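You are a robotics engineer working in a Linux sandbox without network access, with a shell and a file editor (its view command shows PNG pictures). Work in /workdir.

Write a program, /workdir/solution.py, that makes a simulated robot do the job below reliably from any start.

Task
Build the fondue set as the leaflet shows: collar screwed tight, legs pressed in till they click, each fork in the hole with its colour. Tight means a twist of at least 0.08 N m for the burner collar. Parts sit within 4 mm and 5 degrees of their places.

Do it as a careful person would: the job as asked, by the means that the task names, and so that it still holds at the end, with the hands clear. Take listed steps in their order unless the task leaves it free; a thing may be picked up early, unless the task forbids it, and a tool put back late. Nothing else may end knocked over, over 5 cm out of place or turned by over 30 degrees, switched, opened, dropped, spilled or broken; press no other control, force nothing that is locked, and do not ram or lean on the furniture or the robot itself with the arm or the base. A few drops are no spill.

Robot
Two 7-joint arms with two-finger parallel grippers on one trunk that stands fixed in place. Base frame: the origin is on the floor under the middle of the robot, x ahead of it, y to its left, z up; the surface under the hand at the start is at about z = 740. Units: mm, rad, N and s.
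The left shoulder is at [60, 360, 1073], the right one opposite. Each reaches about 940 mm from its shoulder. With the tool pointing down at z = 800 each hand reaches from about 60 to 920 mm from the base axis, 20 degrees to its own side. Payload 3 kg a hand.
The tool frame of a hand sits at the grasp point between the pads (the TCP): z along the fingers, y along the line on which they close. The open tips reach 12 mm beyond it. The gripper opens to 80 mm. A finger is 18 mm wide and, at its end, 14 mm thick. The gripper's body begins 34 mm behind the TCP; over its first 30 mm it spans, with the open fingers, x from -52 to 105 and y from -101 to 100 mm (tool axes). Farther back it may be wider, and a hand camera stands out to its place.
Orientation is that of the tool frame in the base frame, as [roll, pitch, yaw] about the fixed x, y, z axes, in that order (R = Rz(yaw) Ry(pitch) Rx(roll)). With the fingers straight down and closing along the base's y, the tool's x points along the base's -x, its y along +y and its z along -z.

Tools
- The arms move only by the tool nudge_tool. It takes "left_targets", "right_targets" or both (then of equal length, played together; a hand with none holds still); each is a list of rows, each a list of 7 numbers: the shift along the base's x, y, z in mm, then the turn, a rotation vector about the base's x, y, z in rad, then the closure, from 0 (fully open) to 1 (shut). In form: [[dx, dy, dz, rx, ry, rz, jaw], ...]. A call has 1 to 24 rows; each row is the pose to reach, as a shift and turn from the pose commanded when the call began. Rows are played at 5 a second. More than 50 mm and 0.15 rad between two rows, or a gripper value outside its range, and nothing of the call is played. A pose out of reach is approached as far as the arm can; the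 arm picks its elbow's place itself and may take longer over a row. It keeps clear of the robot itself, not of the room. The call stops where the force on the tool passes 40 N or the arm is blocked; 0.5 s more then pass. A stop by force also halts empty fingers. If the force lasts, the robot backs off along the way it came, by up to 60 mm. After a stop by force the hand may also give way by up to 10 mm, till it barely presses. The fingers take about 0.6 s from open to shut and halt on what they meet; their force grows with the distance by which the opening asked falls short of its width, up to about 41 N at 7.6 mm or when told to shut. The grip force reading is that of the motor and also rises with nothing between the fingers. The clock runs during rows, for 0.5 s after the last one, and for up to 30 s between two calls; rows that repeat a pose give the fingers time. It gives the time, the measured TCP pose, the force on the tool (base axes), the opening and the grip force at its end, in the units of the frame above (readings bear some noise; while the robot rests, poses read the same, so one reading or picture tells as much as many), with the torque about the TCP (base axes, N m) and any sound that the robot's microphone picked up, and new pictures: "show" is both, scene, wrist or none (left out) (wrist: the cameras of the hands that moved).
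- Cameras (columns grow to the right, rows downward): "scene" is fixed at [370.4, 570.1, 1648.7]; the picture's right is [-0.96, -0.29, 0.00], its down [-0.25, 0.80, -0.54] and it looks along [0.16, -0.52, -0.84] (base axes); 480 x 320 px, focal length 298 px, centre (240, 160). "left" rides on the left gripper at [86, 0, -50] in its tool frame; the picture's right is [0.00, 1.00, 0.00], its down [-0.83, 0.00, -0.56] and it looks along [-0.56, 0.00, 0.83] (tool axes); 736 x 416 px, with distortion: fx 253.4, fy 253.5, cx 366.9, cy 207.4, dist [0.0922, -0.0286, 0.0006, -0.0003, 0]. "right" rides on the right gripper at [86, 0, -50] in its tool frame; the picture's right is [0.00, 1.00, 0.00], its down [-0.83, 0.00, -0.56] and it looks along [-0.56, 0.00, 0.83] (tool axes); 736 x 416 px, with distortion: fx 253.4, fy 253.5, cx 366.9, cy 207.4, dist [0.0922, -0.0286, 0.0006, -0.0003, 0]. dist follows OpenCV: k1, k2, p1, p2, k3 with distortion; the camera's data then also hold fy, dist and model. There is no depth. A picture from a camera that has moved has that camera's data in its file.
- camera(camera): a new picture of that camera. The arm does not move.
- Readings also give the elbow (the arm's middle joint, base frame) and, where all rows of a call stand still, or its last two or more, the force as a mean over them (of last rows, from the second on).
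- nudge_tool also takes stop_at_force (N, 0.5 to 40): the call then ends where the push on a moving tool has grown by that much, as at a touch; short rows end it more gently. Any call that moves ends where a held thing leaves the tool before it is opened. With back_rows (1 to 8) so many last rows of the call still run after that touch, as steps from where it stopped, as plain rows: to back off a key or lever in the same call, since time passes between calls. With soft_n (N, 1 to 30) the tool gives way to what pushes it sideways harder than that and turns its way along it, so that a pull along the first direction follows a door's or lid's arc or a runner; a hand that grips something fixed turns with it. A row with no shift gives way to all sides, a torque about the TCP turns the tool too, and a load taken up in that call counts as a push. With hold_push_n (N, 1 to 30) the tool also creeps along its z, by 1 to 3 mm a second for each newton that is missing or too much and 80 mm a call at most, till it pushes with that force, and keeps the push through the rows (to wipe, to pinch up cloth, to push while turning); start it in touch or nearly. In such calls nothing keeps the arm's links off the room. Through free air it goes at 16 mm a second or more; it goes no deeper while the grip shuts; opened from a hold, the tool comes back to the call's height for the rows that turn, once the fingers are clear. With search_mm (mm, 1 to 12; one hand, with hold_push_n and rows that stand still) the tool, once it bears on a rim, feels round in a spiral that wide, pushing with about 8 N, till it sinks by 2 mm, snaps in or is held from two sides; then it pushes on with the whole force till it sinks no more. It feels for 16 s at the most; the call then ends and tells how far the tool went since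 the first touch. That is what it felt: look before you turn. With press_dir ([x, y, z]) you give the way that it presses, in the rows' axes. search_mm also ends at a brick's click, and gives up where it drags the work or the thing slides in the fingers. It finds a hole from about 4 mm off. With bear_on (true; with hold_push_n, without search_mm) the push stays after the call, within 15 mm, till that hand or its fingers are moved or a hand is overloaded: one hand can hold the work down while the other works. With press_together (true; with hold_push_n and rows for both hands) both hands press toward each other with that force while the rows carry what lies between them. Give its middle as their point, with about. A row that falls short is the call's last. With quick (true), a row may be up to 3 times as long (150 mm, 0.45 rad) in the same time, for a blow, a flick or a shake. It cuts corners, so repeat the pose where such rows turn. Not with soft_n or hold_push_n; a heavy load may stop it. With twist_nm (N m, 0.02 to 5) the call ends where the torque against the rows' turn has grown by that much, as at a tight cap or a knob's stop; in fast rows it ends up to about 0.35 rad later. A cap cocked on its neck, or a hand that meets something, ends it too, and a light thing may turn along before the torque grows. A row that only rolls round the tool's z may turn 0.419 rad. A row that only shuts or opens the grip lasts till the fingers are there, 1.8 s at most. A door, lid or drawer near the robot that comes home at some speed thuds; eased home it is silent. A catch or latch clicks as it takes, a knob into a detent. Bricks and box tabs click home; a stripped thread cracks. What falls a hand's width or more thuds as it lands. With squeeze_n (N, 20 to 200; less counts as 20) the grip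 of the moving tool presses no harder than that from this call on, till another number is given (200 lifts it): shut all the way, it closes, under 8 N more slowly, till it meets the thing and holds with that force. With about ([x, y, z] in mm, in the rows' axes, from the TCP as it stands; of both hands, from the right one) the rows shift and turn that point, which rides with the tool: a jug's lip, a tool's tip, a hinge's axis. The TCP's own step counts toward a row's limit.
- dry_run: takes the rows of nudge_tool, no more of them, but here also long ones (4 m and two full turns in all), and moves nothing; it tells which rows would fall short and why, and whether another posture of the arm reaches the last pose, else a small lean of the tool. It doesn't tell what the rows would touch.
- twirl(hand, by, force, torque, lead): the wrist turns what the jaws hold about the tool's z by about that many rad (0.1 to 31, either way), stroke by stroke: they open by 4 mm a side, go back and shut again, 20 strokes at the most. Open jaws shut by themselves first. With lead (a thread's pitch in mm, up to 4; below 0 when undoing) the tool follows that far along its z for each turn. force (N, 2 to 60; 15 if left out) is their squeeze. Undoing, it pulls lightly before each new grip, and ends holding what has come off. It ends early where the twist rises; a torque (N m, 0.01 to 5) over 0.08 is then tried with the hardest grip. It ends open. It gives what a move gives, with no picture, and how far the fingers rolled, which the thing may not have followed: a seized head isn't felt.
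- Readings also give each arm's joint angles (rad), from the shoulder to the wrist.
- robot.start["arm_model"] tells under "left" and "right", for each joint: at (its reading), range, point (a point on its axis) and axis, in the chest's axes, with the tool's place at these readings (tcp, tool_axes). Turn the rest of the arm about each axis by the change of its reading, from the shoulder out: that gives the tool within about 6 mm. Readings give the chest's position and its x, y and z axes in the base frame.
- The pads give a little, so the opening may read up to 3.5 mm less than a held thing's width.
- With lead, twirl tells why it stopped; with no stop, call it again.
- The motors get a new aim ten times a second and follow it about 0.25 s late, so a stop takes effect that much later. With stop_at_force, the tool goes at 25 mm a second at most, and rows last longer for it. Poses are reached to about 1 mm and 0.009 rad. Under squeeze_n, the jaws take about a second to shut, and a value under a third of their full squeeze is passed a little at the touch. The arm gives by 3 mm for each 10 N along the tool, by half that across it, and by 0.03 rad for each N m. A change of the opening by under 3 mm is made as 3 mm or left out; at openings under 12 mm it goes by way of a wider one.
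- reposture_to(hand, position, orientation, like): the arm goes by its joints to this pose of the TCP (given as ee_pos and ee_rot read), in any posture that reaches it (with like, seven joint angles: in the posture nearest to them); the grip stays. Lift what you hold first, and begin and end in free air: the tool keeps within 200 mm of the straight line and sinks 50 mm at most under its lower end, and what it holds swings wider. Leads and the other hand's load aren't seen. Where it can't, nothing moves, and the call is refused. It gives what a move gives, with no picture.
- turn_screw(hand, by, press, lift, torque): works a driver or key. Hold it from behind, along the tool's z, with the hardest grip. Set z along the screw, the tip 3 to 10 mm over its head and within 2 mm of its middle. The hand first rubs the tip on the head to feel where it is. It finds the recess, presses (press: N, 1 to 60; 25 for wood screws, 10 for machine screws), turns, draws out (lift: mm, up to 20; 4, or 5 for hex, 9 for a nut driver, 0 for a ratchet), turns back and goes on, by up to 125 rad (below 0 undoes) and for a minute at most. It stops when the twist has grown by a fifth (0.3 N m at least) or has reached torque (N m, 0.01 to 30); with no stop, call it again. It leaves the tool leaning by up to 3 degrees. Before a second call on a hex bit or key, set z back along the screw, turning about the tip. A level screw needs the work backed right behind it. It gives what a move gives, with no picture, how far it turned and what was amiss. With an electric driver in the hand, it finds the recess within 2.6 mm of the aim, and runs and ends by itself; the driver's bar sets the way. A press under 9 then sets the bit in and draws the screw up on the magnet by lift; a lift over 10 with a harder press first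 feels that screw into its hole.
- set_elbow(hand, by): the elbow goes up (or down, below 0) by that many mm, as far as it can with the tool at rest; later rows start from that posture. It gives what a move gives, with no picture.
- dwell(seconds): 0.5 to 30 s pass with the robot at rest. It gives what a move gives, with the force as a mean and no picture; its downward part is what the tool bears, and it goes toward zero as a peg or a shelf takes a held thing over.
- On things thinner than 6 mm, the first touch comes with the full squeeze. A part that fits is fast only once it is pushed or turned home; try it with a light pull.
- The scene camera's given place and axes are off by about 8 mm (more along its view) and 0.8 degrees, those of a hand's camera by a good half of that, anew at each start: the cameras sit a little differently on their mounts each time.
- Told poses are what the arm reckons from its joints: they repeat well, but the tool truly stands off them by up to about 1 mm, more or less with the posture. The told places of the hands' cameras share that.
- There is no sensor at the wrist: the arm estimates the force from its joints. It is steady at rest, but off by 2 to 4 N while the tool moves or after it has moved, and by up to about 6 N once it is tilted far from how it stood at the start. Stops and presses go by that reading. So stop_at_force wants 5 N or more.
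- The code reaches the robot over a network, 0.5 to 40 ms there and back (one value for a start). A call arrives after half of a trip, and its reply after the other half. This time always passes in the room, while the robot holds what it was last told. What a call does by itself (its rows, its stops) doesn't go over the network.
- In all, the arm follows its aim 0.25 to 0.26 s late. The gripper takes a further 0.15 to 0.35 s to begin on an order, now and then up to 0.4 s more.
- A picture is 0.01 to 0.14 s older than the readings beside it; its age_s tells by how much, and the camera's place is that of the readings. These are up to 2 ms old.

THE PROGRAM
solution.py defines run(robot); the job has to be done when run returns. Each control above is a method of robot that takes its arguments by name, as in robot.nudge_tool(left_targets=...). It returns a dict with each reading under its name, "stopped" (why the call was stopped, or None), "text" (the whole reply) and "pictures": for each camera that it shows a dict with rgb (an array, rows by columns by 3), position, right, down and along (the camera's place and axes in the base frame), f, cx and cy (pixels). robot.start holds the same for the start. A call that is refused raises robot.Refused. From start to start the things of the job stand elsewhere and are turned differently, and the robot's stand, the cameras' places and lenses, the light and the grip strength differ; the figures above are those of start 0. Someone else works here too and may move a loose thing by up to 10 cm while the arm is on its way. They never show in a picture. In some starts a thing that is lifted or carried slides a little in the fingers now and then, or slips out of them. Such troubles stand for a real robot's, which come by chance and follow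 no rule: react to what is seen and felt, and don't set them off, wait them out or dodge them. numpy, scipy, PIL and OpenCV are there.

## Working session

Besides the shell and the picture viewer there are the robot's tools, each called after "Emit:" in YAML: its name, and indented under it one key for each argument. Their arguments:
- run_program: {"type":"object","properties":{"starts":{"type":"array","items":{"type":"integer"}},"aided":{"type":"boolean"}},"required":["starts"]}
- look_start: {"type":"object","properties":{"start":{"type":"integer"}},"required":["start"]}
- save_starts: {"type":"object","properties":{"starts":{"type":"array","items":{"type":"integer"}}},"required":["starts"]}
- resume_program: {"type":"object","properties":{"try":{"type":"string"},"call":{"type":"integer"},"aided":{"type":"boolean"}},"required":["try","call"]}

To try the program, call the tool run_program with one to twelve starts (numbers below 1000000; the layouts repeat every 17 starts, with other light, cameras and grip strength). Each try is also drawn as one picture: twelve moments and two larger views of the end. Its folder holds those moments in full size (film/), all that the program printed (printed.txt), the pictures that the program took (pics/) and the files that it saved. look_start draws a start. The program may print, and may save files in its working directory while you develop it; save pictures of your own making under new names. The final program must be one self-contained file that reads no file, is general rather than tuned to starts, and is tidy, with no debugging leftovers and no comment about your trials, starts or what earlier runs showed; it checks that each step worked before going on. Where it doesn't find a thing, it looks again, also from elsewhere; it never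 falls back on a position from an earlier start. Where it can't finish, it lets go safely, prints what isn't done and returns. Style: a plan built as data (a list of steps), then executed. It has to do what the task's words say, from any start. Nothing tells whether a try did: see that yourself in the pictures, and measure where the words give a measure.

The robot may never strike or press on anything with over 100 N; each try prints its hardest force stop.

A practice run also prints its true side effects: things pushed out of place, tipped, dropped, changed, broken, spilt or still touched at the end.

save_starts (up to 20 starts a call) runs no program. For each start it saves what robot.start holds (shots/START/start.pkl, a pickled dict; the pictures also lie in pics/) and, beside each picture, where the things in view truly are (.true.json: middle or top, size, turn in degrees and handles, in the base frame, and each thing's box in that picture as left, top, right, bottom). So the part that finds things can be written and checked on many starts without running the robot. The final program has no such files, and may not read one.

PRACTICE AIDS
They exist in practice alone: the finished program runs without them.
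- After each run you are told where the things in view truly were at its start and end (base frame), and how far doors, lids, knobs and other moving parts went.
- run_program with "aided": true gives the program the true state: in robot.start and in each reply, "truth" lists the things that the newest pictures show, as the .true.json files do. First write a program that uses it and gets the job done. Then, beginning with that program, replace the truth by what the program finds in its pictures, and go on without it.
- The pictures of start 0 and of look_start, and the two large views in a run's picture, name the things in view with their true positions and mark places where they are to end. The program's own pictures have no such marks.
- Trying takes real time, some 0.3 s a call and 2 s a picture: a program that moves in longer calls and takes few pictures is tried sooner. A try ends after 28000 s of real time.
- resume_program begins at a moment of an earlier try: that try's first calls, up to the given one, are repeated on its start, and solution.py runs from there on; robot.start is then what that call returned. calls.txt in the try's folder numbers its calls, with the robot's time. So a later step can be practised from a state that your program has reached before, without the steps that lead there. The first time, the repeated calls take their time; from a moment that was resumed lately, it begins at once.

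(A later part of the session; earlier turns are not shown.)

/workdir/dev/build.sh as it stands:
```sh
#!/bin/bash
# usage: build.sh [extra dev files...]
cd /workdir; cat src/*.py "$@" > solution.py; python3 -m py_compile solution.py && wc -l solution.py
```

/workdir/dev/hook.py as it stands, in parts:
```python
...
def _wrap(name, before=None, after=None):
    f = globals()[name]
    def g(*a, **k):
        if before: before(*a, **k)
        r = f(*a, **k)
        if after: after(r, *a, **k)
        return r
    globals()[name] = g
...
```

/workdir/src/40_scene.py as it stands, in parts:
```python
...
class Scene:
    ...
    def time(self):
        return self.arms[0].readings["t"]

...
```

```bash
cd /workdir; grep -h -A1 '=== 13' runs/035_*/log.txt | grep pick | cut -c1-140; cd dev; export OMP_NUM_THREADS=1 OPENBLAS_NUM_THREADS=1; (timeout 560 python3 fake.py 0 5 6 8 > ../tmp/f1.txt 2>&1 &); timeout 560 python3 fake.py 10 12 13 14 16 > ../tmp/f2.txt 2>&1; sleep 5; cat ../tmp/f1.txt ../tmp/f2.txt | sed 's/{[0-9,]*} //g'
```

```text
[490]   pick left [750. 210. 762.] cost 4.0 grip [-85.   0.  38.] z [ 0.34 -0.   -0.94] q [ 0.42  0.88 -0.03  1.22 -0.32  1.2  -1.03]
[548]   pick left [751. 141. 762.] cost 4.0 grip [-70.   0.  39.] z [ 0.72 -0.   -0.7 ] q [ 0.28  0.51  0.01  1.96 -2.    0.24 -0.92]
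[497]   pick left [834. 235. 762.] cost 4.3 grip [85.  0. 38.] z [-0.34  0.   -0.94] q [ 0.12  0.59  0.05  1.87 -0.26  0.35 -2.73]
[448]   pick left [855. 255. 763.] cost 4.1 grip [-85.   0.  38.] z [ 0.34 -0.   -0.94] q [ 0.18  0.64 -0.01  1.76 -0.3   0.43 -2.5 ]
[550]   pick left [818. 350. 763.] cost 4.1 grip [-85.   0.  38.] z [ 0.34  0.   -0.94] q [-0.2   0.92  0.04  1.17  0.35  1.12 -1.85]
[841]   pick left [852. 158. 762.] cost 4.1 grip [-85.   0.  38.] z [ 0.34 -0.   -0.94] q [ 0.44  0.98 -0.04  1.09 -0.36  1.02 -1.62]
[455]   pick left [664. 364. 763.] cost 3.8 grip [-85.   0.  38.] z [ 0.34 -0.   -0.94] q [ 0.22  0.54 -0.02  1.8  -0.38  0.97 -0.94]
[517]   pick left [776. 392. 763.] cost 4.1 grip [-85.   0.  38.] z [ 0.34 -0.   -0.94] q [-0.22  0.72 -0.02  1.51  0.44  0.96  1.27]
[533]   pick left [750. 245. 763.] cost 4.0 grip [-85.   0.  38.] z [ 0.34 -0.   -0.94] q [ 0.38  0.82 -0.03  1.32 -0.34  1.15 -1.05]
[499]   pick left [533. 487. 763.] cost 3.9 grip [-85.   0.  38.] z [ 0.34 -0.   -0.94] q [-0.25  0.51 -0.    1.81 -0.01  1.16 -0.02]
0: snuR0.5 bowL2.2 > L0.5 R0.5 L0.4 L0.4 rinR0.3 potR0.7 bowR0.8 bowR1.3 bowL1.2 raiL4.2 purL3.3(74,150) > purL1.8(74,200) whiL3.3(74,150) > whiL1.7(74,200) bluL3.1(74,150) > bluL1.7(74,200) greR2.1(74,204) yelL0.4(74,138) redL0.6(74,138) | 1016s sim 54s
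5: snuL0.9 bowR1.1 > bowL1.6 > L0.4 L0.5 L0.3 L0.4 rinR0.4 potR1.0 bowR0.8 bowR0.8 bowL1.0 raiL4.7 purL3.2(74,200) whiL2.7(74,200) > whiL2.0(74,200) bluL2.6(74,200) > bluL2.0(74,200) greL1.5(74,204) yelL0.9(74,153) redL0.8(74,153) | 1008s sim 55s
6: snuR0.5 bowR1.9 > R0.5 R0.5 L0.4 R0.4 rinR0.3 potR0.9 bowR0.9 bowR1.2 bowL1.7 raiL4.3 purL2.8(74,200) > purL1.6(74,200) whiL2.9(74,200) > whiL1.6(74,200) bluL2.8(74,150) > bluL1.6(74,200) greL1.6(74,204) yelL0.4(74,153) redL0.4(74,153) | 991s sim 59s
8: snuR0.4 bowR1.0 > bowR1.5 > R0.5 R0.4 R0.4 R0.4 rinR0.3 potR0.8 bowR0.9 bowR1.2 bowR0.3 raiL4.4 purL4.1(74,150) > purL1.8(74,200) whiL3.0(74,200) bluL3.0(74,150) > bluL1.7(74,200) greL1.1(74,204) yelL0.7(74,138) redL0.4(74,153) | 1001s sim 54s
10: snuL0.3 L0.3 R0.5 R0.6 R0.7 rinR0.6 potR0.5 bowR0.8 bowR1.0 bowL0.7 raiL4.2 purL2.9(74,150) > purL2.0(74,200) whiL3.7(74,150) > whiL2.0(74,200) bluL2.6(74,150) > bluL1.4(74,200) greL2.7(74,204) yelL0.4(74,153) redL0.7(74,138) | 971s sim 58s
12: snuR0.5 bowR1.2 > L0.4 R0.4 L0.3 L0.3 rinR0.4 potR0.8 bowR1.0 bowR1.1 bowL0.9 raiL4.3 purL3.6(74,150) > purL1.8(74,200) whiL4.1(74,150) > whiL1.8(74,200) bluL3.4(74,150) > bluL1.6(74,200) greR2.1(74,204) yelL0.3(74,153) redL0.4(74,138) | 1008s sim 56s
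13: snuR0.4 bowR1.6 > bowL2.3 > raiL1.5 > R0.5 R0.4 R0.4 R0.4 rinR0.5 potR1.0 bowR0.9 bowR2.0 > bowR1.0 bowR0.3 raiL4.4 purL3.5(74,200) > purL1.7(74,200) whiL3.7(74,200) > whiL1.7(74,200) bluL3.9(74,200) > bluL1.7(74,200) greL1.5(74,204) yelL0.8(74,138) redL0.4(74,138) | 1048s sim 61s
14: snuR0.4 bowR0.9 > bowR1.8 > L0.5 R0.5 L0.3 L0.4 rinR0.4 potR0.7 bowR0.8 bowR1.0 bowL1.2 raiL4.1 purL3.8(74,150) > purL1.9(74,200) whiL2.8(74,150) > whiL1.8(74,200) bluL2.6(74,150) > bluL1.7(74,200) greR2.1(74,204) yelL0.3(74,153) redL0.3(74,138) | 1040s sim 58s
16: snuR0.3 bowR1.0 > R0.4 R0.4 L0.4 R0.4 rinR0.4 potR1.0 bowR0.8 bowR1.2 bowL1.7 raiL4.3 purL3.5(74,150) > purL1.7(74,200) whiL2.7(74,200) bluL2.8(74,200) greL1.0(74,204) yelL0.4(74,153) redL0.4(74,153) | 921s sim 54s
```

```bash
cd /workdir; cat > dev/guard.py <<'E'
class Stop(BaseException): pass
def _guard(*a, **k):
    if time.time() - _T0 > 5000: raise Stop()
_wrap('line_up', _guard); _wrap('regain', _guard)
E
dev/build.sh dev/hook.py dev/guard.py; cp -r src tmp/src_044
```

```text
2292 solution.py
```

Emit:
run_program:
  starts: [124,125,126,127,128,129,130,131,132,133,134,135]
  aided: true

```text
start 124: the program ran to its end; ended at 1647 s after 915 calls; force stops 0; side effects: none; picture: runs/044_start124/film.png
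truly, at the start (base frame, mm): fondue board middle [651.0, 9.0, 761.0], turned -92.0 degrees; burner bowl middle [648.0, -239.0, 753.0], turned -107.0 degrees; fuel cup middle [462.0, -169.0, 756.0], turned -83.0 degrees; snuffer middle [433.0, 100.0, 753.0], turned 148.0 degrees; pot ring middle [593.0, -445.0, 748.0], turned -108.0 degrees; cheese pot middle [865.0, -365.0, 778.0], turned -110.0 degrees; fork rail middle [835.0, 236.0, 762.0], turned 91.0 degrees; red dipping fork middle [612.0, 358.0, 760.0], turned -87.0 degrees; yellow dipping fork middle [607.0, 460.0, 760.0], turned -87.0 degrees; green dipping fork middle [616.0, 290.0, 760.0], turned -87.0 degrees; blue dipping fork middle [609.0, 426.0, 760.0], turned -87.0 degrees; white dipping fork middle [614.0, 324.0, 760.0], turned -87.0 degrees; purple dipping fork middle [610.0, 392.0, 760.0], turned -87.0 degrees; pickle bowl middle [827.0, 364.0, 761.0], turned 103.0 degrees; pickle bowl middle [830.0, 120.0, 761.0], turned 107.0 degrees; pickle bowl middle [838.0, -44.0, 761.0], turned -147.0 degrees
truly, at the end (base frame, mm): fondue board middle [651.0, 9.0, 761.0], turned -92.0 degrees; burner bowl middle [621.0, 10.0, 767.0], turned -92.0 degrees; snuffer middle [650.0, 8.0, 807.0], turned 160.0 degrees; pot ring middle [652.0, 9.0, 860.0], turned -92.0 degrees; cheese pot middle [688.0, -4.0, 898.0], turned 69.0 degrees; fork rail middle [655.0, 155.0, 788.0], turned -92.0 degrees; red dipping fork middle [587.0, 160.0, 873.0], turned 21.0 degrees; yellow dipping fork middle [613.0, 159.0, 874.0], turned 105.0 degrees; green dipping fork middle [639.0, 159.0, 873.0], turned 106.0 degrees; blue dipping fork middle [665.0, 158.0, 873.0], turned 105.0 degrees; white dipping fork middle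 [691.0, 157.0, 874.0], turned 110.0 degrees; purple dipping fork middle [716.0, 156.0, 873.0], turned 111.0 degrees; pickle bowl middle [580.0, -124.0, 775.0], turned 169.0 degrees; pickle bowl middle [713.0, -127.0, 775.0], turned 89.0 degrees; pickle bowl middle [648.0, -125.0, 775.0], turned -120.0 degrees; burner collar middle [650.0, 9.0, 787.0], turned -32.0 degrees

start 125: the program ran to its end; ended at 873 s after 455 calls; force stops 0; side effects: none; picture: runs/044_start125/film.png
truly, at the start (base frame, mm): fondue board middle [663.0, -64.0, 761.0], turned -87.0 degrees; burner bowl middle [574.0, -306.0, 753.0], turned -76.0 degrees; fuel cup middle [469.0, -331.0, 756.0], turned -115.0 degrees; snuffer middle [472.0, -62.0, 753.0], turned 93.0 degrees; pot ring middle [500.0, -497.0, 748.0], turned 41.0 degrees; cheese pot middle [810.0, -462.0, 778.0], turned -148.0 degrees; fork rail middle [855.0, 255.0, 762.0], turned -78.0 degrees; red dipping fork middle [598.0, 222.0, 760.0], turned -86.0 degrees; yellow dipping fork middle [591.0, 324.0, 760.0], turned -86.0 degrees; green dipping fork middle [603.0, 154.0, 760.0], turned -86.0 degrees; blue dipping fork middle [594.0, 290.0, 760.0], turned -86.0 degrees; white dipping fork middle [601.0, 188.0, 760.0], turned -86.0 degrees; purple dipping fork middle [596.0, 256.0, 760.0], turned -86.0 degrees; pickle bowl middle [858.0, -6.0, 761.0], turned -55.0 degrees; pickle bowl middle [842.0, 123.0, 761.0], turned -64.0 degrees; pickle bowl middle [831.0, -246.0, 761.0], turned -75.0 degrees
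truly, at the end (base frame, mm): fondue board middle [663.0, -64.0, 761.0], turned -87.0 degrees; burner bowl middle [633.0, -66.0, 767.0], turned -88.0 degrees; snuffer middle [663.0, -64.0, 807.0], turned 67.0 degrees; pot ring middle [704.0, -234.0, 776.0], turned -57.0 degrees; cheese pot middle [810.0, -462.0, 778.0], turned -148.0 degrees; fork rail middle [855.0, 255.0, 762.0], turned -78.0 degrees; red dipping fork middle [598.0, 222.0, 760.0], turned -86.0 degrees; yellow dipping fork middle [591.0, 324.0, 760.0], turned -86.0 degrees; green dipping fork middle [603.0, 154.0, 760.0], turned -86.0 degrees; blue dipping fork middle [594.0, 290.0, 760.0], turned -86.0 degrees; white dipping fork middle [601.0, 188.0, 760.0], turned -86.0 degrees; purple dipping fork middle [596.0, 256.0, 760.0], turned -86.0 degrees; pickle bowl middle [681.0, -316.0, 761.0], turned -130.0 degrees; pickle bowl middle [842.0, 123.0, 761.0], turned -64.0 degrees; pickle bowl middle [831.0, -246.0, 761.0], turned -75.0 degrees; burner collar middle [662.0, -65.0, 787.0], turned -58.0 degrees

start 126: the program ran to its end; ended at 1632 s after 893 calls; force stops 0; side effects: none; picture: runs/044_start126/film.png
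truly, at the start (base frame, mm): fondue board middle [667.0, 7.0, 761.0], turned -92.0 degrees; burner bowl middle [539.0, -302.0, 753.0], turned 12.0 degrees; fuel cup middle [516.0, -198.0, 756.0], turned -176.0 degrees; snuffer middle [498.0, 71.0, 753.0], turned -73.0 degrees; pot ring middle [564.0, -471.0, 748.0], turned 165.0 degrees; cheese pot middle [830.0, -344.0, 778.0], turned -63.0 degrees; fork rail middle [818.0, 351.0, 762.0], turned -177.0 degrees; red dipping fork middle [643.0, 386.0, 760.0], turned -91.0 degrees; yellow dipping fork middle [645.0, 488.0, 760.0], turned -91.0 degrees; green dipping fork middle [642.0, 318.0, 760.0], turned -91.0 degrees; blue dipping fork middle [645.0, 454.0, 760.0], turned -91.0 degrees; white dipping fork middle [643.0, 352.0, 760.0], turned -91.0 degrees; purple dipping fork middle [644.0, 420.0, 760.0], turned -91.0 degrees; pickle bowl middle [834.0, 142.0, 761.0], turned 124.0 degrees; pickle bowl middle [838.0, 11.0, 761.0], turned 19.0 degrees; pickle bowl middle [846.0, -156.0, 761.0], turned 36.0 degrees
truly, at the end (base frame, mm): fondue board middle [667.0, 7.0, 761.0], turned -92.0 degrees; burner bowl middle [636.0, 8.0, 767.0], turned -92.0 degrees; snuffer middle [665.0, 7.0, 807.0], turned -88.0 degrees; pot ring middle [667.0, 8.0, 860.0], turned 178.0 degrees; cheese pot middle [704.0, -5.0, 898.0], turned 69.0 degrees; fork rail middle [670.0, 153.0, 788.0], turned -92.0 degrees; red dipping fork middle [601.0, 158.0, 873.0], turned 107.0 degrees; yellow dipping fork middle [626.0, 157.0, 873.0], turned 107.0 degrees; green dipping fork middle [654.0, 157.0, 874.0], turned 106.0 degrees; blue dipping fork middle [679.0, 156.0, 873.0], turned 112.0 degrees; white dipping fork middle [705.0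, 156.0, 873.0], turned 111.0 degrees; purple dipping fork middle [728.0, 156.0, 873.0], turned 108.0 degrees; pickle bowl middle [596.0, -125.0, 775.0], turned -158.0 degrees; pickle bowl middle [663.0, -127.0, 775.0], turned 7.0 degrees; pickle bowl middle [728.0, -129.0, 775.0], turned 111.0 degrees; burner collar middle [666.0, 7.0, 787.0], turned 176.0 degrees

start 127: the program ran to its end; ended at 1694 s after 939 calls; force stops 0; side effects: none; picture: runs/044_start127/film.png
truly, at the start (base frame, mm): fondue board middle [663.0, -150.0, 761.0], turned -90.0 degrees; burner bowl middle [497.0, -416.0, 753.0], turned -95.0 degrees; fuel cup middle [605.0, -376.0, 756.0], turned -128.0 degrees; snuffer middle [486.0, -107.0, 753.0], turned -163.0 degrees; pot ring middle [526.0, -627.0, 748.0], turned 63.0 degrees; cheese pot middle [805.0, -536.0, 778.0], turned -29.0 degrees; fork rail middle [852.0, 158.0, 762.0], turned -37.0 degrees; red dipping fork middle [537.0, 208.0, 760.0], turned -86.0 degrees; yellow dipping fork middle [529.0, 309.0, 760.0], turned -86.0 degrees; green dipping fork middle [541.0, 140.0, 760.0], turned -86.0 degrees; blue dipping fork middle [532.0, 275.0, 760.0], turned -86.0 degrees; white dipping fork middle [539.0, 174.0, 760.0], turned -86.0 degrees; purple dipping fork middle [534.0, 242.0, 760.0], turned -86.0 degrees; pickle bowl middle [863.0, -60.0, 761.0], turned -2.0 degrees; pickle bowl middle [829.0, -149.0, 761.0], turned -85.0 degrees; pickle bowl middle [834.0, -295.0, 761.0], turned -149.0 degrees
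truly, at the end (base frame, mm): fondue board middle [663.0, -150.0, 761.0], turned -90.0 degrees; burner bowl middle [633.0, -150.0, 767.0], turned -91.0 degrees; snuffer middle [663.0, -151.0, 807.0], turned 146.0 degrees; pot ring middle [662.0, -150.0, 860.0], turned 90.0 degrees; cheese pot middle [700.0, -164.0, 898.0], turned 70.0 degrees; fork rail middle [663.0, -4.0, 788.0], turned -90.0 degrees; red dipping fork middle [594.0, -1.0, 873.0], turned 113.0 degrees; yellow dipping fork middle [621.0, -2.0, 874.0], turned 110.0 degrees; green dipping fork middle [644.0, 0.0, 873.0], turned 110.0 degrees; blue dipping fork middle [672.0, -1.0, 873.0], turned 112.0 degrees; white dipping fork middle [698.0, -1.0, 873.0], turned 115.0 degrees; purple dipping fork middle [722.0, 0.0, 873.0], turned 112.0 degrees; pickle bowl middle [597.0, -286.0, 775.0], turned -47.0 degrees; pickle bowl middle [663.0, -285.0, 775.0], turned -84.0 degrees; pickle bowl middle [728.0, -284.0, 775.0], turned -104.0 degrees; burner collar middle [662.0, -151.0, 787.0], turned 119.0 degrees

start 128: the program ran to its end; ended at 1611 s after 885 calls; force stops 0; side effects: none; picture: runs/044_start128/film.png
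truly, at the start (base frame, mm): fondue board middle [544.0, 10.0, 761.0], turned -90.0 degrees; fuel cup middle [371.0, -86.0, 756.0], turned 135.0 degrees; snuffer middle [339.0, 105.0, 753.0], turned 112.0 degrees; cheese pot middle [613.0, -317.0, 778.0], turned -2.0 degrees; fork rail middle [665.0, 364.0, 762.0], turned 10.0 degrees; red dipping fork middle [472.0, 335.0, 760.0], turned -84.0 degrees; yellow dipping fork middle [460.0, 436.0, 760.0], turned -84.0 degrees; green dipping fork middle [480.0, 267.0, 760.0], turned -84.0 degrees; blue dipping fork middle [464.0, 402.0, 760.0], turned -84.0 degrees; white dipping fork middle [476.0, 301.0, 760.0], turned -84.0 degrees; purple dipping fork middle [468.0, 369.0, 760.0], turned -84.0 degrees; pickle bowl middle [740.0, -8.0, 761.0], turned 6.0 degrees; pickle bowl middle [740.0, -103.0, 761.0], turned 3.0 degrees; pickle bowl middle [759.0, 185.0, 761.0], turned 43.0 degrees; burner collar middle [379.0, 18.0, 752.0], turned -173.0 degrees; stand leg middle [398.0, 199.0, 800.0], turned -90.0 degrees
truly, at the end (base frame, mm): fondue board middle [544.0, 10.0, 761.0], turned -90.0 degrees; burner bowl middle [515.0, 10.0, 767.0], turned -90.0 degrees; snuffer middle [545.0, 11.0, 807.0], turned 127.0 degrees; pot ring middle [544.0, 10.0, 860.0], turned 0.0 degrees; cheese pot middle [581.0, -3.0, 898.0], turned 70.0 degrees; fork rail middle [543.0, 156.0, 788.0], turned -90.0 degrees; red dipping fork middle [475.0, 158.0, 873.0], turned 109.0 degrees; yellow dipping fork middle [501.0, 158.0, 874.0], turned 109.0 degrees; green dipping fork middle [527.0, 158.0, 873.0], turned 109.0 degrees; blue dipping fork middle [551.0, 160.0, 873.0], turned 112.0 degrees; white dipping fork middle [577.0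, 160.0, 873.0], turned 112.0 degrees; purple dipping fork middle [606.0, 159.0, 873.0], turned 113.0 degrees; pickle bowl middle [611.0, -125.0, 775.0], turned -145.0 degrees; pickle bowl middle [544.0, -124.0, 775.0], turned -12.0 degrees; pickle bowl middle [479.0, -126.0, 775.0], turned 133.0 degrees; burner collar middle [544.0, 10.0, 787.0], turned -2.0 degrees

start 129: the program ran to its end; ended at 1508 s after 840 calls; force stops 0; side effects: none; picture: runs/044_start129/film.png
truly, at the start (base frame, mm): fondue board middle [557.0, 45.0, 761.0], turned -88.0 degrees; burner bowl middle [476.0, -220.0, 753.0], turned -101.0 degrees; fuel cup middle [398.0, -139.0, 756.0], turned 89.0 degrees; snuffer middle [373.0, 39.0, 753.0], turned -90.0 degrees; pot ring middle [426.0, -382.0, 748.0], turned -7.0 degrees; cheese pot middle [652.0, -411.0, 778.0], turned 87.0 degrees; fork rail middle [775.0, 393.0, 762.0], turned -168.0 degrees; red dipping fork middle [551.0, 378.0, 760.0], turned -95.0 degrees; yellow dipping fork middle [558.0, 480.0, 760.0], turned -95.0 degrees; green dipping fork middle [546.0, 310.0, 760.0], turned -95.0 degrees; blue dipping fork middle [556.0, 446.0, 760.0], turned -95.0 degrees; white dipping fork middle [548.0, 344.0, 760.0], turned -95.0 degrees; purple dipping fork middle [553.0, 412.0, 760.0], turned -95.0 degrees; pickle bowl middle [741.0, 179.0, 761.0], turned 165.0 degrees; pickle bowl middle [594.0, -241.0, 761.0], turned 85.0 degrees; pickle bowl middle [749.0, -90.0, 761.0], turned -106.0 degrees
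truly, at the end (base frame, mm): fondue board middle [557.0, 45.0, 761.0], turned -88.0 degrees; burner bowl middle [527.0, 43.0, 767.0], turned -89.0 degrees; snuffer middle [556.0, 44.0, 807.0], turned -43.0 degrees; pot ring middle [558.0, 45.0, 860.0], turned 92.0 degrees; cheese pot middle [595.0, 33.0, 898.0], turned 73.0 degrees; fork rail middle [551.0, 190.0, 788.0], turned -88.0 degrees; red dipping fork middle [482.0, 190.0, 873.0], turned 115.0 degrees; yellow dipping fork middle [509.0, 191.0, 874.0], turned 115.0 degrees; green dipping fork middle [533.0, 193.0, 873.0], turned 115.0 degrees; blue dipping fork middle [557.0, 195.0, 873.0], turned 115.0 degrees; white dipping fork middle [584.0, 196.0, 873.0], turned 115.0 degrees; purple dipping fork middle [611.0, 197.0, 873.0], turned 115.0 degrees; pickle bowl middle [498.0, -94.0, 775.0], turned -104.0 degrees; pickle bowl middle [563.0, -89.0, 775.0], turned 134.0 degrees; pickle bowl middle [628.0, -87.0, 775.0], turned -72.0 degrees; burner collar middle [556.0, 44.0, 787.0], turned -178.0 degrees

start 130: the program ran to its end; ended at 1911 s after 1051 calls; force stops 0; side effects: none; picture: runs/044_start130/film.png
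truly, at the start (base frame, mm): fondue board middle [660.0, -94.0, 761.0], turned -90.0 degrees; burner bowl middle [511.0, -352.0, 753.0], turned 50.0 degrees; fuel cup middle [501.0, -247.0, 756.0], turned 131.0 degrees; snuffer middle [482.0, -69.0, 753.0], turned 40.0 degrees; pot ring middle [510.0, -512.0, 748.0], turned -96.0 degrees; cheese pot middle [728.0, -382.0, 778.0], turned 91.0 degrees; fork rail middle [824.0, 198.0, 762.0], turned 95.0 degrees; red dipping fork middle [578.0, 252.0, 760.0], turned -83.0 degrees; yellow dipping fork middle [565.0, 354.0, 760.0], turned -83.0 degrees; green dipping fork middle [587.0, 185.0, 760.0], turned -83.0 degrees; blue dipping fork middle [569.0, 320.0, 760.0], turned -83.0 degrees; white dipping fork middle [582.0, 219.0, 760.0], turned -83.0 degrees; purple dipping fork middle [574.0, 286.0, 760.0], turned -83.0 degrees; pickle bowl middle [825.0, 52.0, 761.0], turned -114.0 degrees; pickle bowl middle [842.0, -82.0, 761.0], turned -133.0 degrees; pickle bowl middle [822.0, -185.0, 761.0], turned -69.0 degrees
truly, at the end (base frame, mm): fondue board middle [659.0, -94.0, 761.0], turned -90.0 degrees; burner bowl middle [629.0, -95.0, 767.0], turned -90.0 degrees; snuffer middle [659.0, -94.0, 807.0], turned 69.0 degrees; pot ring middle [660.0, -93.0, 860.0], turned -90.0 degrees; cheese pot middle [697.0, -107.0, 898.0], turned 70.0 degrees; fork rail middle [659.0, 52.0, 788.0], turned -90.0 degrees; red dipping fork middle [590.0, 55.0, 873.0], turned 109.0 degrees; yellow dipping fork middle [617.0, 55.0, 873.0], turned 109.0 degrees; green dipping fork middle [643.0, 55.0, 873.0], turned 111.0 degrees; blue dipping fork middle [668.0, 56.0, 873.0], turned 113.0 degrees; white dipping fork middle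 [695.0, 56.0, 873.0], turned 109.0 degrees; purple dipping fork middle [720.0, 56.0, 873.0], turned 112.0 degrees; pickle bowl middle [592.0, -229.0, 775.0], turned -111.0 degrees; pickle bowl middle [725.0, -229.0, 775.0], turned -137.0 degrees; pickle bowl middle [660.0, -229.0, 775.0], turned -95.0 degrees; burner collar middle [659.0, -95.0, 787.0], turned -62.0 degrees

start 131: the program ran to its end; ended at 1548 s after 855 calls; force stops 0; side effects: none; picture: runs/044_start131/film.png
truly, at the start (base frame, mm): fondue board middle [622.0, -16.0, 761.0], turned -91.0 degrees; burner bowl middle [496.0, -311.0, 753.0], turned -112.0 degrees; snuffer middle [419.0, -3.0, 753.0], turned 81.0 degrees; pot ring middle [507.0, -483.0, 748.0], turned -90.0 degrees; cheese pot middle [723.0, -485.0, 778.0], turned -145.0 degrees; fork rail middle [826.0, 330.0, 762.0], turned -90.0 degrees; red dipping fork middle [530.0, 322.0, 760.0], turned -107.0 degrees; yellow dipping fork middle [560.0, 419.0, 760.0], turned -107.0 degrees; green dipping fork middle [510.0, 257.0, 760.0], turned -107.0 degrees; blue dipping fork middle [550.0, 387.0, 760.0], turned -107.0 degrees; white dipping fork middle [520.0, 289.0, 760.0], turned -107.0 degrees; purple dipping fork middle [540.0, 354.0, 760.0], turned -107.0 degrees; pickle bowl middle [811.0, 2.0, 761.0], turned 12.0 degrees; pickle bowl middle [723.0, 231.0, 761.0], turned 126.0 degrees; pickle bowl middle [785.0, -246.0, 761.0], turned 92.0 degrees; burner collar middle [439.0, -99.0, 752.0], turned 178.0 degrees
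truly, at the end (base frame, mm): fondue board middle [622.0, -16.0, 761.0], turned -91.0 degrees; burner bowl middle [592.0, -15.0, 767.0], turned -92.0 degrees; snuffer middle [622.0, -17.0, 807.0], turned 124.0 degrees; pot ring middle [622.0, -15.0, 860.0], turned -1.0 degrees; cheese pot middle [660.0, -30.0, 898.0], turned 69.0 degrees; fork rail middle [625.0, 130.0, 788.0], turned -91.0 degrees; red dipping fork middle [557.0, 135.0, 873.0], turned 107.0 degrees; yellow dipping fork middle [583.0, 134.0, 873.0], turned 106.0 degrees; green dipping fork middle [609.0, 134.0, 873.0], turned 110.0 degrees; blue dipping fork middle [635.0, 133.0, 873.0], turned 108.0 degrees; white dipping fork middle [658.0, 134.0, 873.0], turned 111.0 degrees; purple dipping fork middle [686.0, 133.0, 873.0], turned 111.0 degrees; pickle bowl middle [619.0, -151.0, 775.0], turned 10.0 degrees; pickle bowl middle [553.0, -150.0, 775.0], turned -146.0 degrees; pickle bowl middle [684.0, -152.0, 775.0], turned 120.0 degrees; burner collar middle [622.0, -16.0, 787.0], turned -2.0 degrees

start 132: the program ran to its end; ended at 1614 s after 888 calls; force stops 0; side effects: none; picture: runs/044_start132/film.png
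truly, at the start (base frame, mm): fondue board middle [671.0, -86.0, 761.0], turned -87.0 degrees; burner bowl middle [554.0, -329.0, 753.0], turned 86.0 degrees; fuel cup middle [496.0, -458.0, 756.0], turned -108.0 degrees; snuffer middle [458.0, -283.0, 753.0], turned 27.0 degrees; pot ring middle [658.0, -540.0, 748.0], turned -166.0 degrees; cheese pot middle [890.0, -494.0, 778.0], turned 9.0 degrees; fork rail middle [875.0, 285.0, 762.0], turned 131.0 degrees; red dipping fork middle [538.0, 267.0, 760.0], turned -85.0 degrees; yellow dipping fork middle [528.0, 369.0, 760.0], turned -85.0 degrees; green dipping fork middle [545.0, 200.0, 760.0], turned -85.0 degrees; blue dipping fork middle [531.0, 335.0, 760.0], turned -85.0 degrees; white dipping fork middle [541.0, 233.0, 760.0], turned -85.0 degrees; purple dipping fork middle [535.0, 301.0, 760.0], turned -85.0 degrees; pickle bowl middle [880.0, 57.0, 761.0], turned 176.0 degrees; pickle bowl middle [852.0, -49.0, 761.0], turned -17.0 degrees; pickle bowl middle [856.0, -164.0, 761.0], turned 43.0 degrees
truly, at the end (base frame, mm): fondue board middle [671.0, -86.0, 761.0], turned -87.0 degrees; burner bowl middle [641.0, -88.0, 767.0], turned -88.0 degrees; snuffer middle [670.0, -86.0, 807.0], turned 30.0 degrees; pot ring middle [671.0, -85.0, 860.0], turned -87.0 degrees; cheese pot middle [709.0, -97.0, 898.0], turned 72.0 degrees; fork rail middle [663.0, 60.0, 788.0], turned -87.0 degrees; red dipping fork middle [579.0, 203.0, 751.0], turned -172.0 degrees; yellow dipping fork middle [620.0, 61.0, 873.0], turned 111.0 degrees; green dipping fork middle [646.0, 62.0, 873.0], turned 112.0 degrees; blue dipping fork middle [672.0, 63.0, 873.0], turned 118.0 degrees; white dipping fork middle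 [697.0, 65.0, 873.0], turned 115.0 degrees; pickle bowl middle [611.0, -225.0, 775.0], turned 60.0 degrees; pickle bowl middle [678.0, -220.0, 775.0], turned -42.0 degrees; pickle bowl middle [743.0, -217.0, 775.0], turned -43.0 degrees; burner collar middle [670.0, -87.0, 787.0], turned 123.0 degrees; stand leg middle [628.0, -133.0, 809.0], turned -117.0 degrees

start 133: the program ran to its end; ended at 1636 s after 898 calls; force stops 0; side effects: none; picture: runs/044_start133/film.png
truly, at the start (base frame, mm): fondue board middle [632.0, -62.0, 761.0], turned -92.0 degrees; burner bowl middle [439.0, -342.0, 753.0], turned 34.0 degrees; fuel cup middle [447.0, -226.0, 756.0], turned 147.0 degrees; snuffer middle [450.0, -45.0, 753.0], turned 64.0 degrees; pot ring middle [471.0, -517.0, 748.0], turned 164.0 degrees; cheese pot middle [667.0, -441.0, 778.0], turned -172.0 degrees; fork rail middle [533.0, 486.0, 762.0], turned 103.0 degrees; red dipping fork middle [553.0, 287.0, 760.0], turned -107.0 degrees; yellow dipping fork middle [581.0, 385.0, 760.0], turned -107.0 degrees; green dipping fork middle [534.0, 221.0, 760.0], turned -107.0 degrees; blue dipping fork middle [572.0, 352.0, 760.0], turned -107.0 degrees; white dipping fork middle [543.0, 254.0, 760.0], turned -107.0 degrees; purple dipping fork middle [562.0, 319.0, 760.0], turned -107.0 degrees; pickle bowl middle [797.0, 81.0, 761.0], turned 16.0 degrees; pickle bowl middle [780.0, 230.0, 761.0], turned 127.0 degrees; pickle bowl middle [810.0, -58.0, 761.0], turned -155.0 degrees
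truly, at the end (base frame, mm): fondue board middle [631.0, -62.0, 761.0], turned -93.0 degrees; burner bowl middle [601.0, -61.0, 767.0], turned -93.0 degrees; snuffer middle [631.0, -62.0, 807.0], turned 45.0 degrees; pot ring middle [632.0, -62.0, 860.0], turned -93.0 degrees; cheese pot middle [668.0, -78.0, 898.0], turned 67.0 degrees; fork rail middle [639.0, 84.0, 788.0], turned -93.0 degrees; red dipping fork middle [570.0, 91.0, 873.0], turned 110.0 degrees; yellow dipping fork middle [596.0, 90.0, 873.0], turned 107.0 degrees; green dipping fork middle [622.0, 89.0, 873.0], turned 108.0 degrees; blue dipping fork middle [648.0, 87.0, 873.0], turned 108.0 degrees; white dipping fork middle [674.0, 86.0, 873.0], turned 109.0 degrees; purple dipping fork middle [699.0, 85.0, 873.0], turned 109.0 degrees; pickle bowl middle [690.0, -200.0, 775.0], turned -76.0 degrees; pickle bowl middle [558.0, -192.0, 775.0], turned -147.0 degrees; pickle bowl middle [623.0, -196.0, 775.0], turned -174.0 degrees; burner collar middle [630.0, -63.0, 787.0], turned 85.0 degrees

start 134: the program ran to its end; ended at 673 s after 343 calls; force stops 0; side effects: none; picture: runs/044_start134/film.png
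truly, at the start (base frame, mm): fondue board middle [661.0, -134.0, 761.0], turned -89.0 degrees; burner bowl middle [606.0, -390.0, 753.0], turned -65.0 degrees; fuel cup middle [455.0, -383.0, 756.0], turned -31.0 degrees; snuffer middle [502.0, -138.0, 753.0], turned -112.0 degrees; pot ring middle [625.0, -583.0, 748.0], turned 89.0 degrees; cheese pot middle [852.0, -504.0, 778.0], turned -73.0 degrees; fork rail middle [816.0, 255.0, 762.0], turned 115.0 degrees; red dipping fork middle [546.0, 225.0, 760.0], turned -89.0 degrees; yellow dipping fork middle [543.0, 327.0, 760.0], turned -89.0 degrees; green dipping fork middle [548.0, 157.0, 760.0], turned -89.0 degrees; blue dipping fork middle [544.0, 293.0, 760.0], turned -89.0 degrees; white dipping fork middle [547.0, 191.0, 760.0], turned -89.0 degrees; purple dipping fork middle [545.0, 259.0, 760.0], turned -89.0 degrees; pickle bowl middle [844.0, 62.0, 761.0], turned -157.0 degrees; pickle bowl middle [826.0, -109.0, 761.0], turned -88.0 degrees; pickle bowl middle [850.0, -190.0, 761.0], turned 75.0 degrees
truly, at the end (base frame, mm): fondue board middle [660.0, -134.0, 761.0], turned -89.0 degrees; burner bowl middle [631.0, -135.0, 767.0], turned -89.0 degrees; snuffer middle [660.0, -134.0, 807.0], turned -126.0 degrees; pot ring middle [625.0, -583.0, 748.0], turned 89.0 degrees; cheese pot middle [852.0, -504.0, 778.0], turned -73.0 degrees; fork rail middle [749.0, 209.0, 762.0], turned 0.0 degrees; red dipping fork middle [546.0, 225.0, 760.0], turned -89.0 degrees; yellow dipping fork middle [543.0, 327.0, 760.0], turned -89.0 degrees; green dipping fork middle [548.0, 157.0, 760.0], turned -89.0 degrees; blue dipping fork middle [544.0, 293.0, 760.0], turned -89.0 degrees; white dipping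 fork middle [547.0, 191.0, 760.0], turned -89.0 degrees; purple dipping fork middle [545.0, 259.0, 760.0], turned -89.0 degrees; pickle bowl middle [504.0, -141.0, 761.0], turned 128.0 degrees; pickle bowl middle [785.0, -386.0, 761.0], turned -118.0 degrees; pickle bowl middle [682.0, -385.0, 761.0], turned 46.0 degrees; burner collar middle [660.0, -135.0, 787.0], turned 92.0 degrees

start 135: the program ran to its end; ended at 1476 s after 822 calls; force stops 0; side effects: none; picture: runs/044_start135/film.png
truly, at the start (base frame, mm): fondue board middle [641.0, -102.0, 761.0], turned -90.0 degrees; burner bowl middle [517.0, -335.0, 753.0], turned -92.0 degrees; fuel cup middle [661.0, -485.0, 756.0], turned 76.0 degrees; snuffer middle [490.0, -219.0, 753.0], turned 19.0 degrees; pot ring middle [508.0, -474.0, 748.0], turned 86.0 degrees; cheese pot middle [905.0, -448.0, 778.0], turned 61.0 degrees; fork rail middle [831.0, 307.0, 762.0], turned -164.0 degrees; red dipping fork middle [586.0, 254.0, 760.0], turned -97.0 degrees; yellow dipping fork middle [599.0, 355.0, 760.0], turned -97.0 degrees; green dipping fork middle [578.0, 186.0, 760.0], turned -97.0 degrees; blue dipping fork middle [595.0, 321.0, 760.0], turned -97.0 degrees; white dipping fork middle [582.0, 220.0, 760.0], turned -97.0 degrees; purple dipping fork middle [590.0, 287.0, 760.0], turned -97.0 degrees; pickle bowl middle [818.0, -48.0, 761.0], turned -65.0 degrees; pickle bowl middle [832.0, 116.0, 761.0], turned -69.0 degrees; pickle bowl middle [844.0, -262.0, 761.0], turned -51.0 degrees
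truly, at the end (base frame, mm): fondue board middle [641.0, -102.0, 761.0], turned -90.0 degrees; burner bowl middle [611.0, -103.0, 767.0], turned -90.0 degrees; snuffer middle [641.0, -103.0, 807.0], turned 35.0 degrees; pot ring middle [642.0, -102.0, 860.0], turned -180.0 degrees; cheese pot middle [678.0, -115.0, 898.0], turned 69.0 degrees; fork rail middle [641.0, 44.0, 788.0], turned -90.0 degrees; red dipping fork middle [572.0, 47.0, 873.0], turned 113.0 degrees; yellow dipping fork middle [599.0, 47.0, 873.0], turned 113.0 degrees; green dipping fork middle [625.0, 47.0, 873.0], turned 110.0 degrees; blue dipping fork middle [649.0, 47.0, 873.0], turned 113.0 degrees; white dipping fork middle [675.0, 48.0, 873.0], turned 112.0 degrees; purple dipping fork middle [702.0, 48.0, 873.0], turned 113.0 degrees; pickle bowl middle [641.0, -238.0, 775.0], turned -79.0 degrees; pickle bowl middle [575.0, -236.0, 775.0], turned -65.0 degrees; pickle bowl middle [708.0, -236.0, 775.0], turned 40.0 degrees; burner collar middle [641.0, -103.0, 787.0], turned 90.0 degrees
```

```bash
cd /workdir; for s in 125 134; do echo "#### $s"; grep -v '    fit\|search\|  found [a-z]* [a-z]* 1\?[0-9] ' runs/044_start$s/log.txt | cut -c1-230 | awk '{k=$0; sub(/^\[[0-9]+\]/,"",k); if (k!=p) print; p=k}' | tail -32; done
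```

```text
#### 125
[228]   inserted at [ 0.02 -1.37  2.63] F [-0.2 -0.5  2. ]
[229]    r {'hold_push_n': 30, 'press_dir': [0, 0, -1]} [ 712.5 -104.7  836.8] F [-13.4  -6.   28.9] op 13.0 | heard: snap
[233] === 6 stand leg t=462 real=629
[233]   pick left [498.  63. 800.] cost 0.4 grip [ 0.  0. 80.] z [ 0.  0. -1.] q [ 0.6   0.15  0.    2.28  0.    0.71 -0.71]
[249]   picked: op 13.0 F [-0.9 -0.5  1. ] M [ 0.02 -0.23  0.05]
[251]   insert
[257]    l {'stop_at_force': 7} [614.5 -21.  836.5] F [-0.5 -0.7  1.4] op 12.7 | stopped in row 7 
[257]   inserted at [-0.28  0.22  1.92] F [-0.5 -0.7  1.4]
[258]    l {'hold_push_n': 30, 'press_dir': [0, 0, -1]} [615.3 -21.7 835.3] F [-9.2  5.7 29.4] op 12.7 | heard: snap
[262] === 7 stand leg t=512 real=677
[262]   pick right [498.  99. 801.] cost 0.4 grip [ 0.  0. 80.] z [ 0.  0. -1.] q [ 0.81  0.42  0.    1.87  0.    0.85 -0.76]
[279]   picked: op 13.0 F [0.9 0.4 1.4] M [-0.01  0.32 -0.14]
[281]   insert
[287]    r {'stop_at_force': 7} [ 621.2 -110.9  837.4] F [0.5 1.1 2.7] op 13.0 | stopped in row 7 
[287]   inserted at [-0.51 -0.2   2.56] F [0.5 1.1 2.7]
[288]    r {'hold_push_n': 30, 'press_dir': [0, 0, -1]} [ 621.9 -110.6  835.8] F [-6.2 -3.8 28.2] op 13.0 | heard: snap
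[301] === 8 pot ring t=578 real=740
[301]   pick right [ 500. -497.  748.] cost 0.3 grip [23. 55. 14.] z [ 0. -0. -1.] q [-0.19  0.09  0.    2.64 -0.01  0.41 -0.5 ]
[311]   picked: op 30.7 F [0.3 1.6 1.3] M [ 0.19  0.29 -0.02]
[313]   insert
[315]    r {} [598.6 -68.8 917.2] F [ 0.6 -0.1  1.1] op 0.0 | stopped in row 11 (right hand): the held thing left the tool; the commanded pose is now the measured one
[316] !! Mishap with the pot ring: it slipped out of the fingers.
[326]     fallen pot ring 2 160 0.09 [ 704. -233.  785.] 7 (8.7, [704.0, -234.0, 776.0], 172)
[329]     fallen pot ring 3 30 0.09 [ 704. -233.  784.] 7 (8.0, [704.0, -234.0, 776.0], 172)
[338]     fallen pot ring 4 160 0.04 [ 708. -233.  785.] 7 (10.3, [704.0, -234.0, 776.0], 172)
[345]     fallen pot ring 2 160 0.05 [ 704. -233.  785.] 7 (8.9, [704.0, -234.0, 776.0], 172)
[353]     fallen pot ring 2 160 0.07 [ 704. -232.  784.] 7 (8.0, [704.0, -234.0, 776.0], 172)
[356]     fallen pot ring 3 30 0.08 [ 704. -232.  784.] 7 (8.3, [704.0, -234.0, 776.0], 172)
[371]     fallen pot ring 2 160 0.00
[452] !! Mishap with the pot ring: the pot ring cannot be found.
[452] !! Stopped, because the pot ring cannot be found. Not done: lay the ring on the legs; set the pot on the middle of the ring; set the pickle bowls into the board; set the fork rail on its pins; stand each fork in the hole of 
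[455] END rss=348 t=873 real=1017
#### 134
[259]   picked: op 12.9 F [ 1.3 -0.3 -0.3] M [-0.11  0.23 -0.01]
[261]   insert
[268]    r {'stop_at_force': 7} [704.5 -87.5 837.8] F [ 2.3 -0.7  1.1] op 12.9 | stopped in row 6 
[268]   inserted at [-0.61  0.29  2.06] F [ 2.3 -0.7  1.1]
[269]    r {'hold_push_n': 30, 'press_dir': [0, 0, -1]} [706.1 -87.2 836.5] F [-8.  -5.9 30.3] op 12.9 | heard: snap
[273] === 5 stand leg t=531 real=673
[273]   pick right [476. -13. 801.] cost 0.4 grip [ 0.  0. 80.] z [ 0.  0. -1.] q [ 0.69  0.18  0.    2.24  0.    0.72 -0.71]
[281]   picked: op 12.9 F [ 0.5 -0.7  0.6] M [0.09 0.22 0.17]
[283]   GRIP changed [-0.07 -0.1  29.87] [ 0.32 -7.74  1.19] op 11.8
[283]   insert
[290]    r {'stop_at_force': 7} [ 709.3 -174.3  860.7] F [0.4 1.3 1.9] op 11.8 | stopped in row 10 
[300]    r {'stop_at_force': 7} [ 709.3 -172.5  860.5] F [ 0.8 -0.5  1.3] op 11.8 | stopped in row 10 
[313]    r {'stop_at_force': 7} [ 708.3 -172.3  860.3] F [1.6 1.4 0.5] op 11.8 | stopped in row 10 
[313]   inserted at [-0.38  0.93 -3.94] F [1.6 1.4 0.5]
[319] !! Mishap with the stand leg: it needs a better grip.
[319]   pick right [ 705. -177.  806.] cost 0.6 grip [ 0.  0. 82.] z [ 0.25  0.   -0.97] q [ 0.25  0.44  0.01  1.9   0.22  0.61 -0.71]
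[322] !! Mishap with the stand leg: it is not where it was.
[332]     fallen stand leg 2 160 0.31 [ 738. -140.  772.] 90 None
[336]     fallen stand leg 3 30 0.29 [ 738. -139.  773.] 88 None
[336]   found again stand leg [ 738.2 -139.3  772.9] lean 89 board [78. -7.  7.] None
[336]   rescue stand leg
[336] !! Mishap with the stand leg: no hand can take it.
[336] === 6 stand leg t=645 real=809
[336]   rescue stand leg
[336] !! Mishap with the stand leg: no hand can take it.
[336] === 7 stand leg t=645 real=814
[336]   rescue stand leg
[336] !! Mishap with the stand leg: no hand can take it.
[336]   rescue stand leg
[336] !! Mishap with the stand leg: no hand can take it.
[336] !! Stopped, because no hand can take it. Not done: press the legs in; see that the snuffer still sits; lay the ring on the legs; set the pot on the middle of the ring; set the pickle bowls into the board; set the fork rail o
[343] END rss=324 t=674 real=839
```

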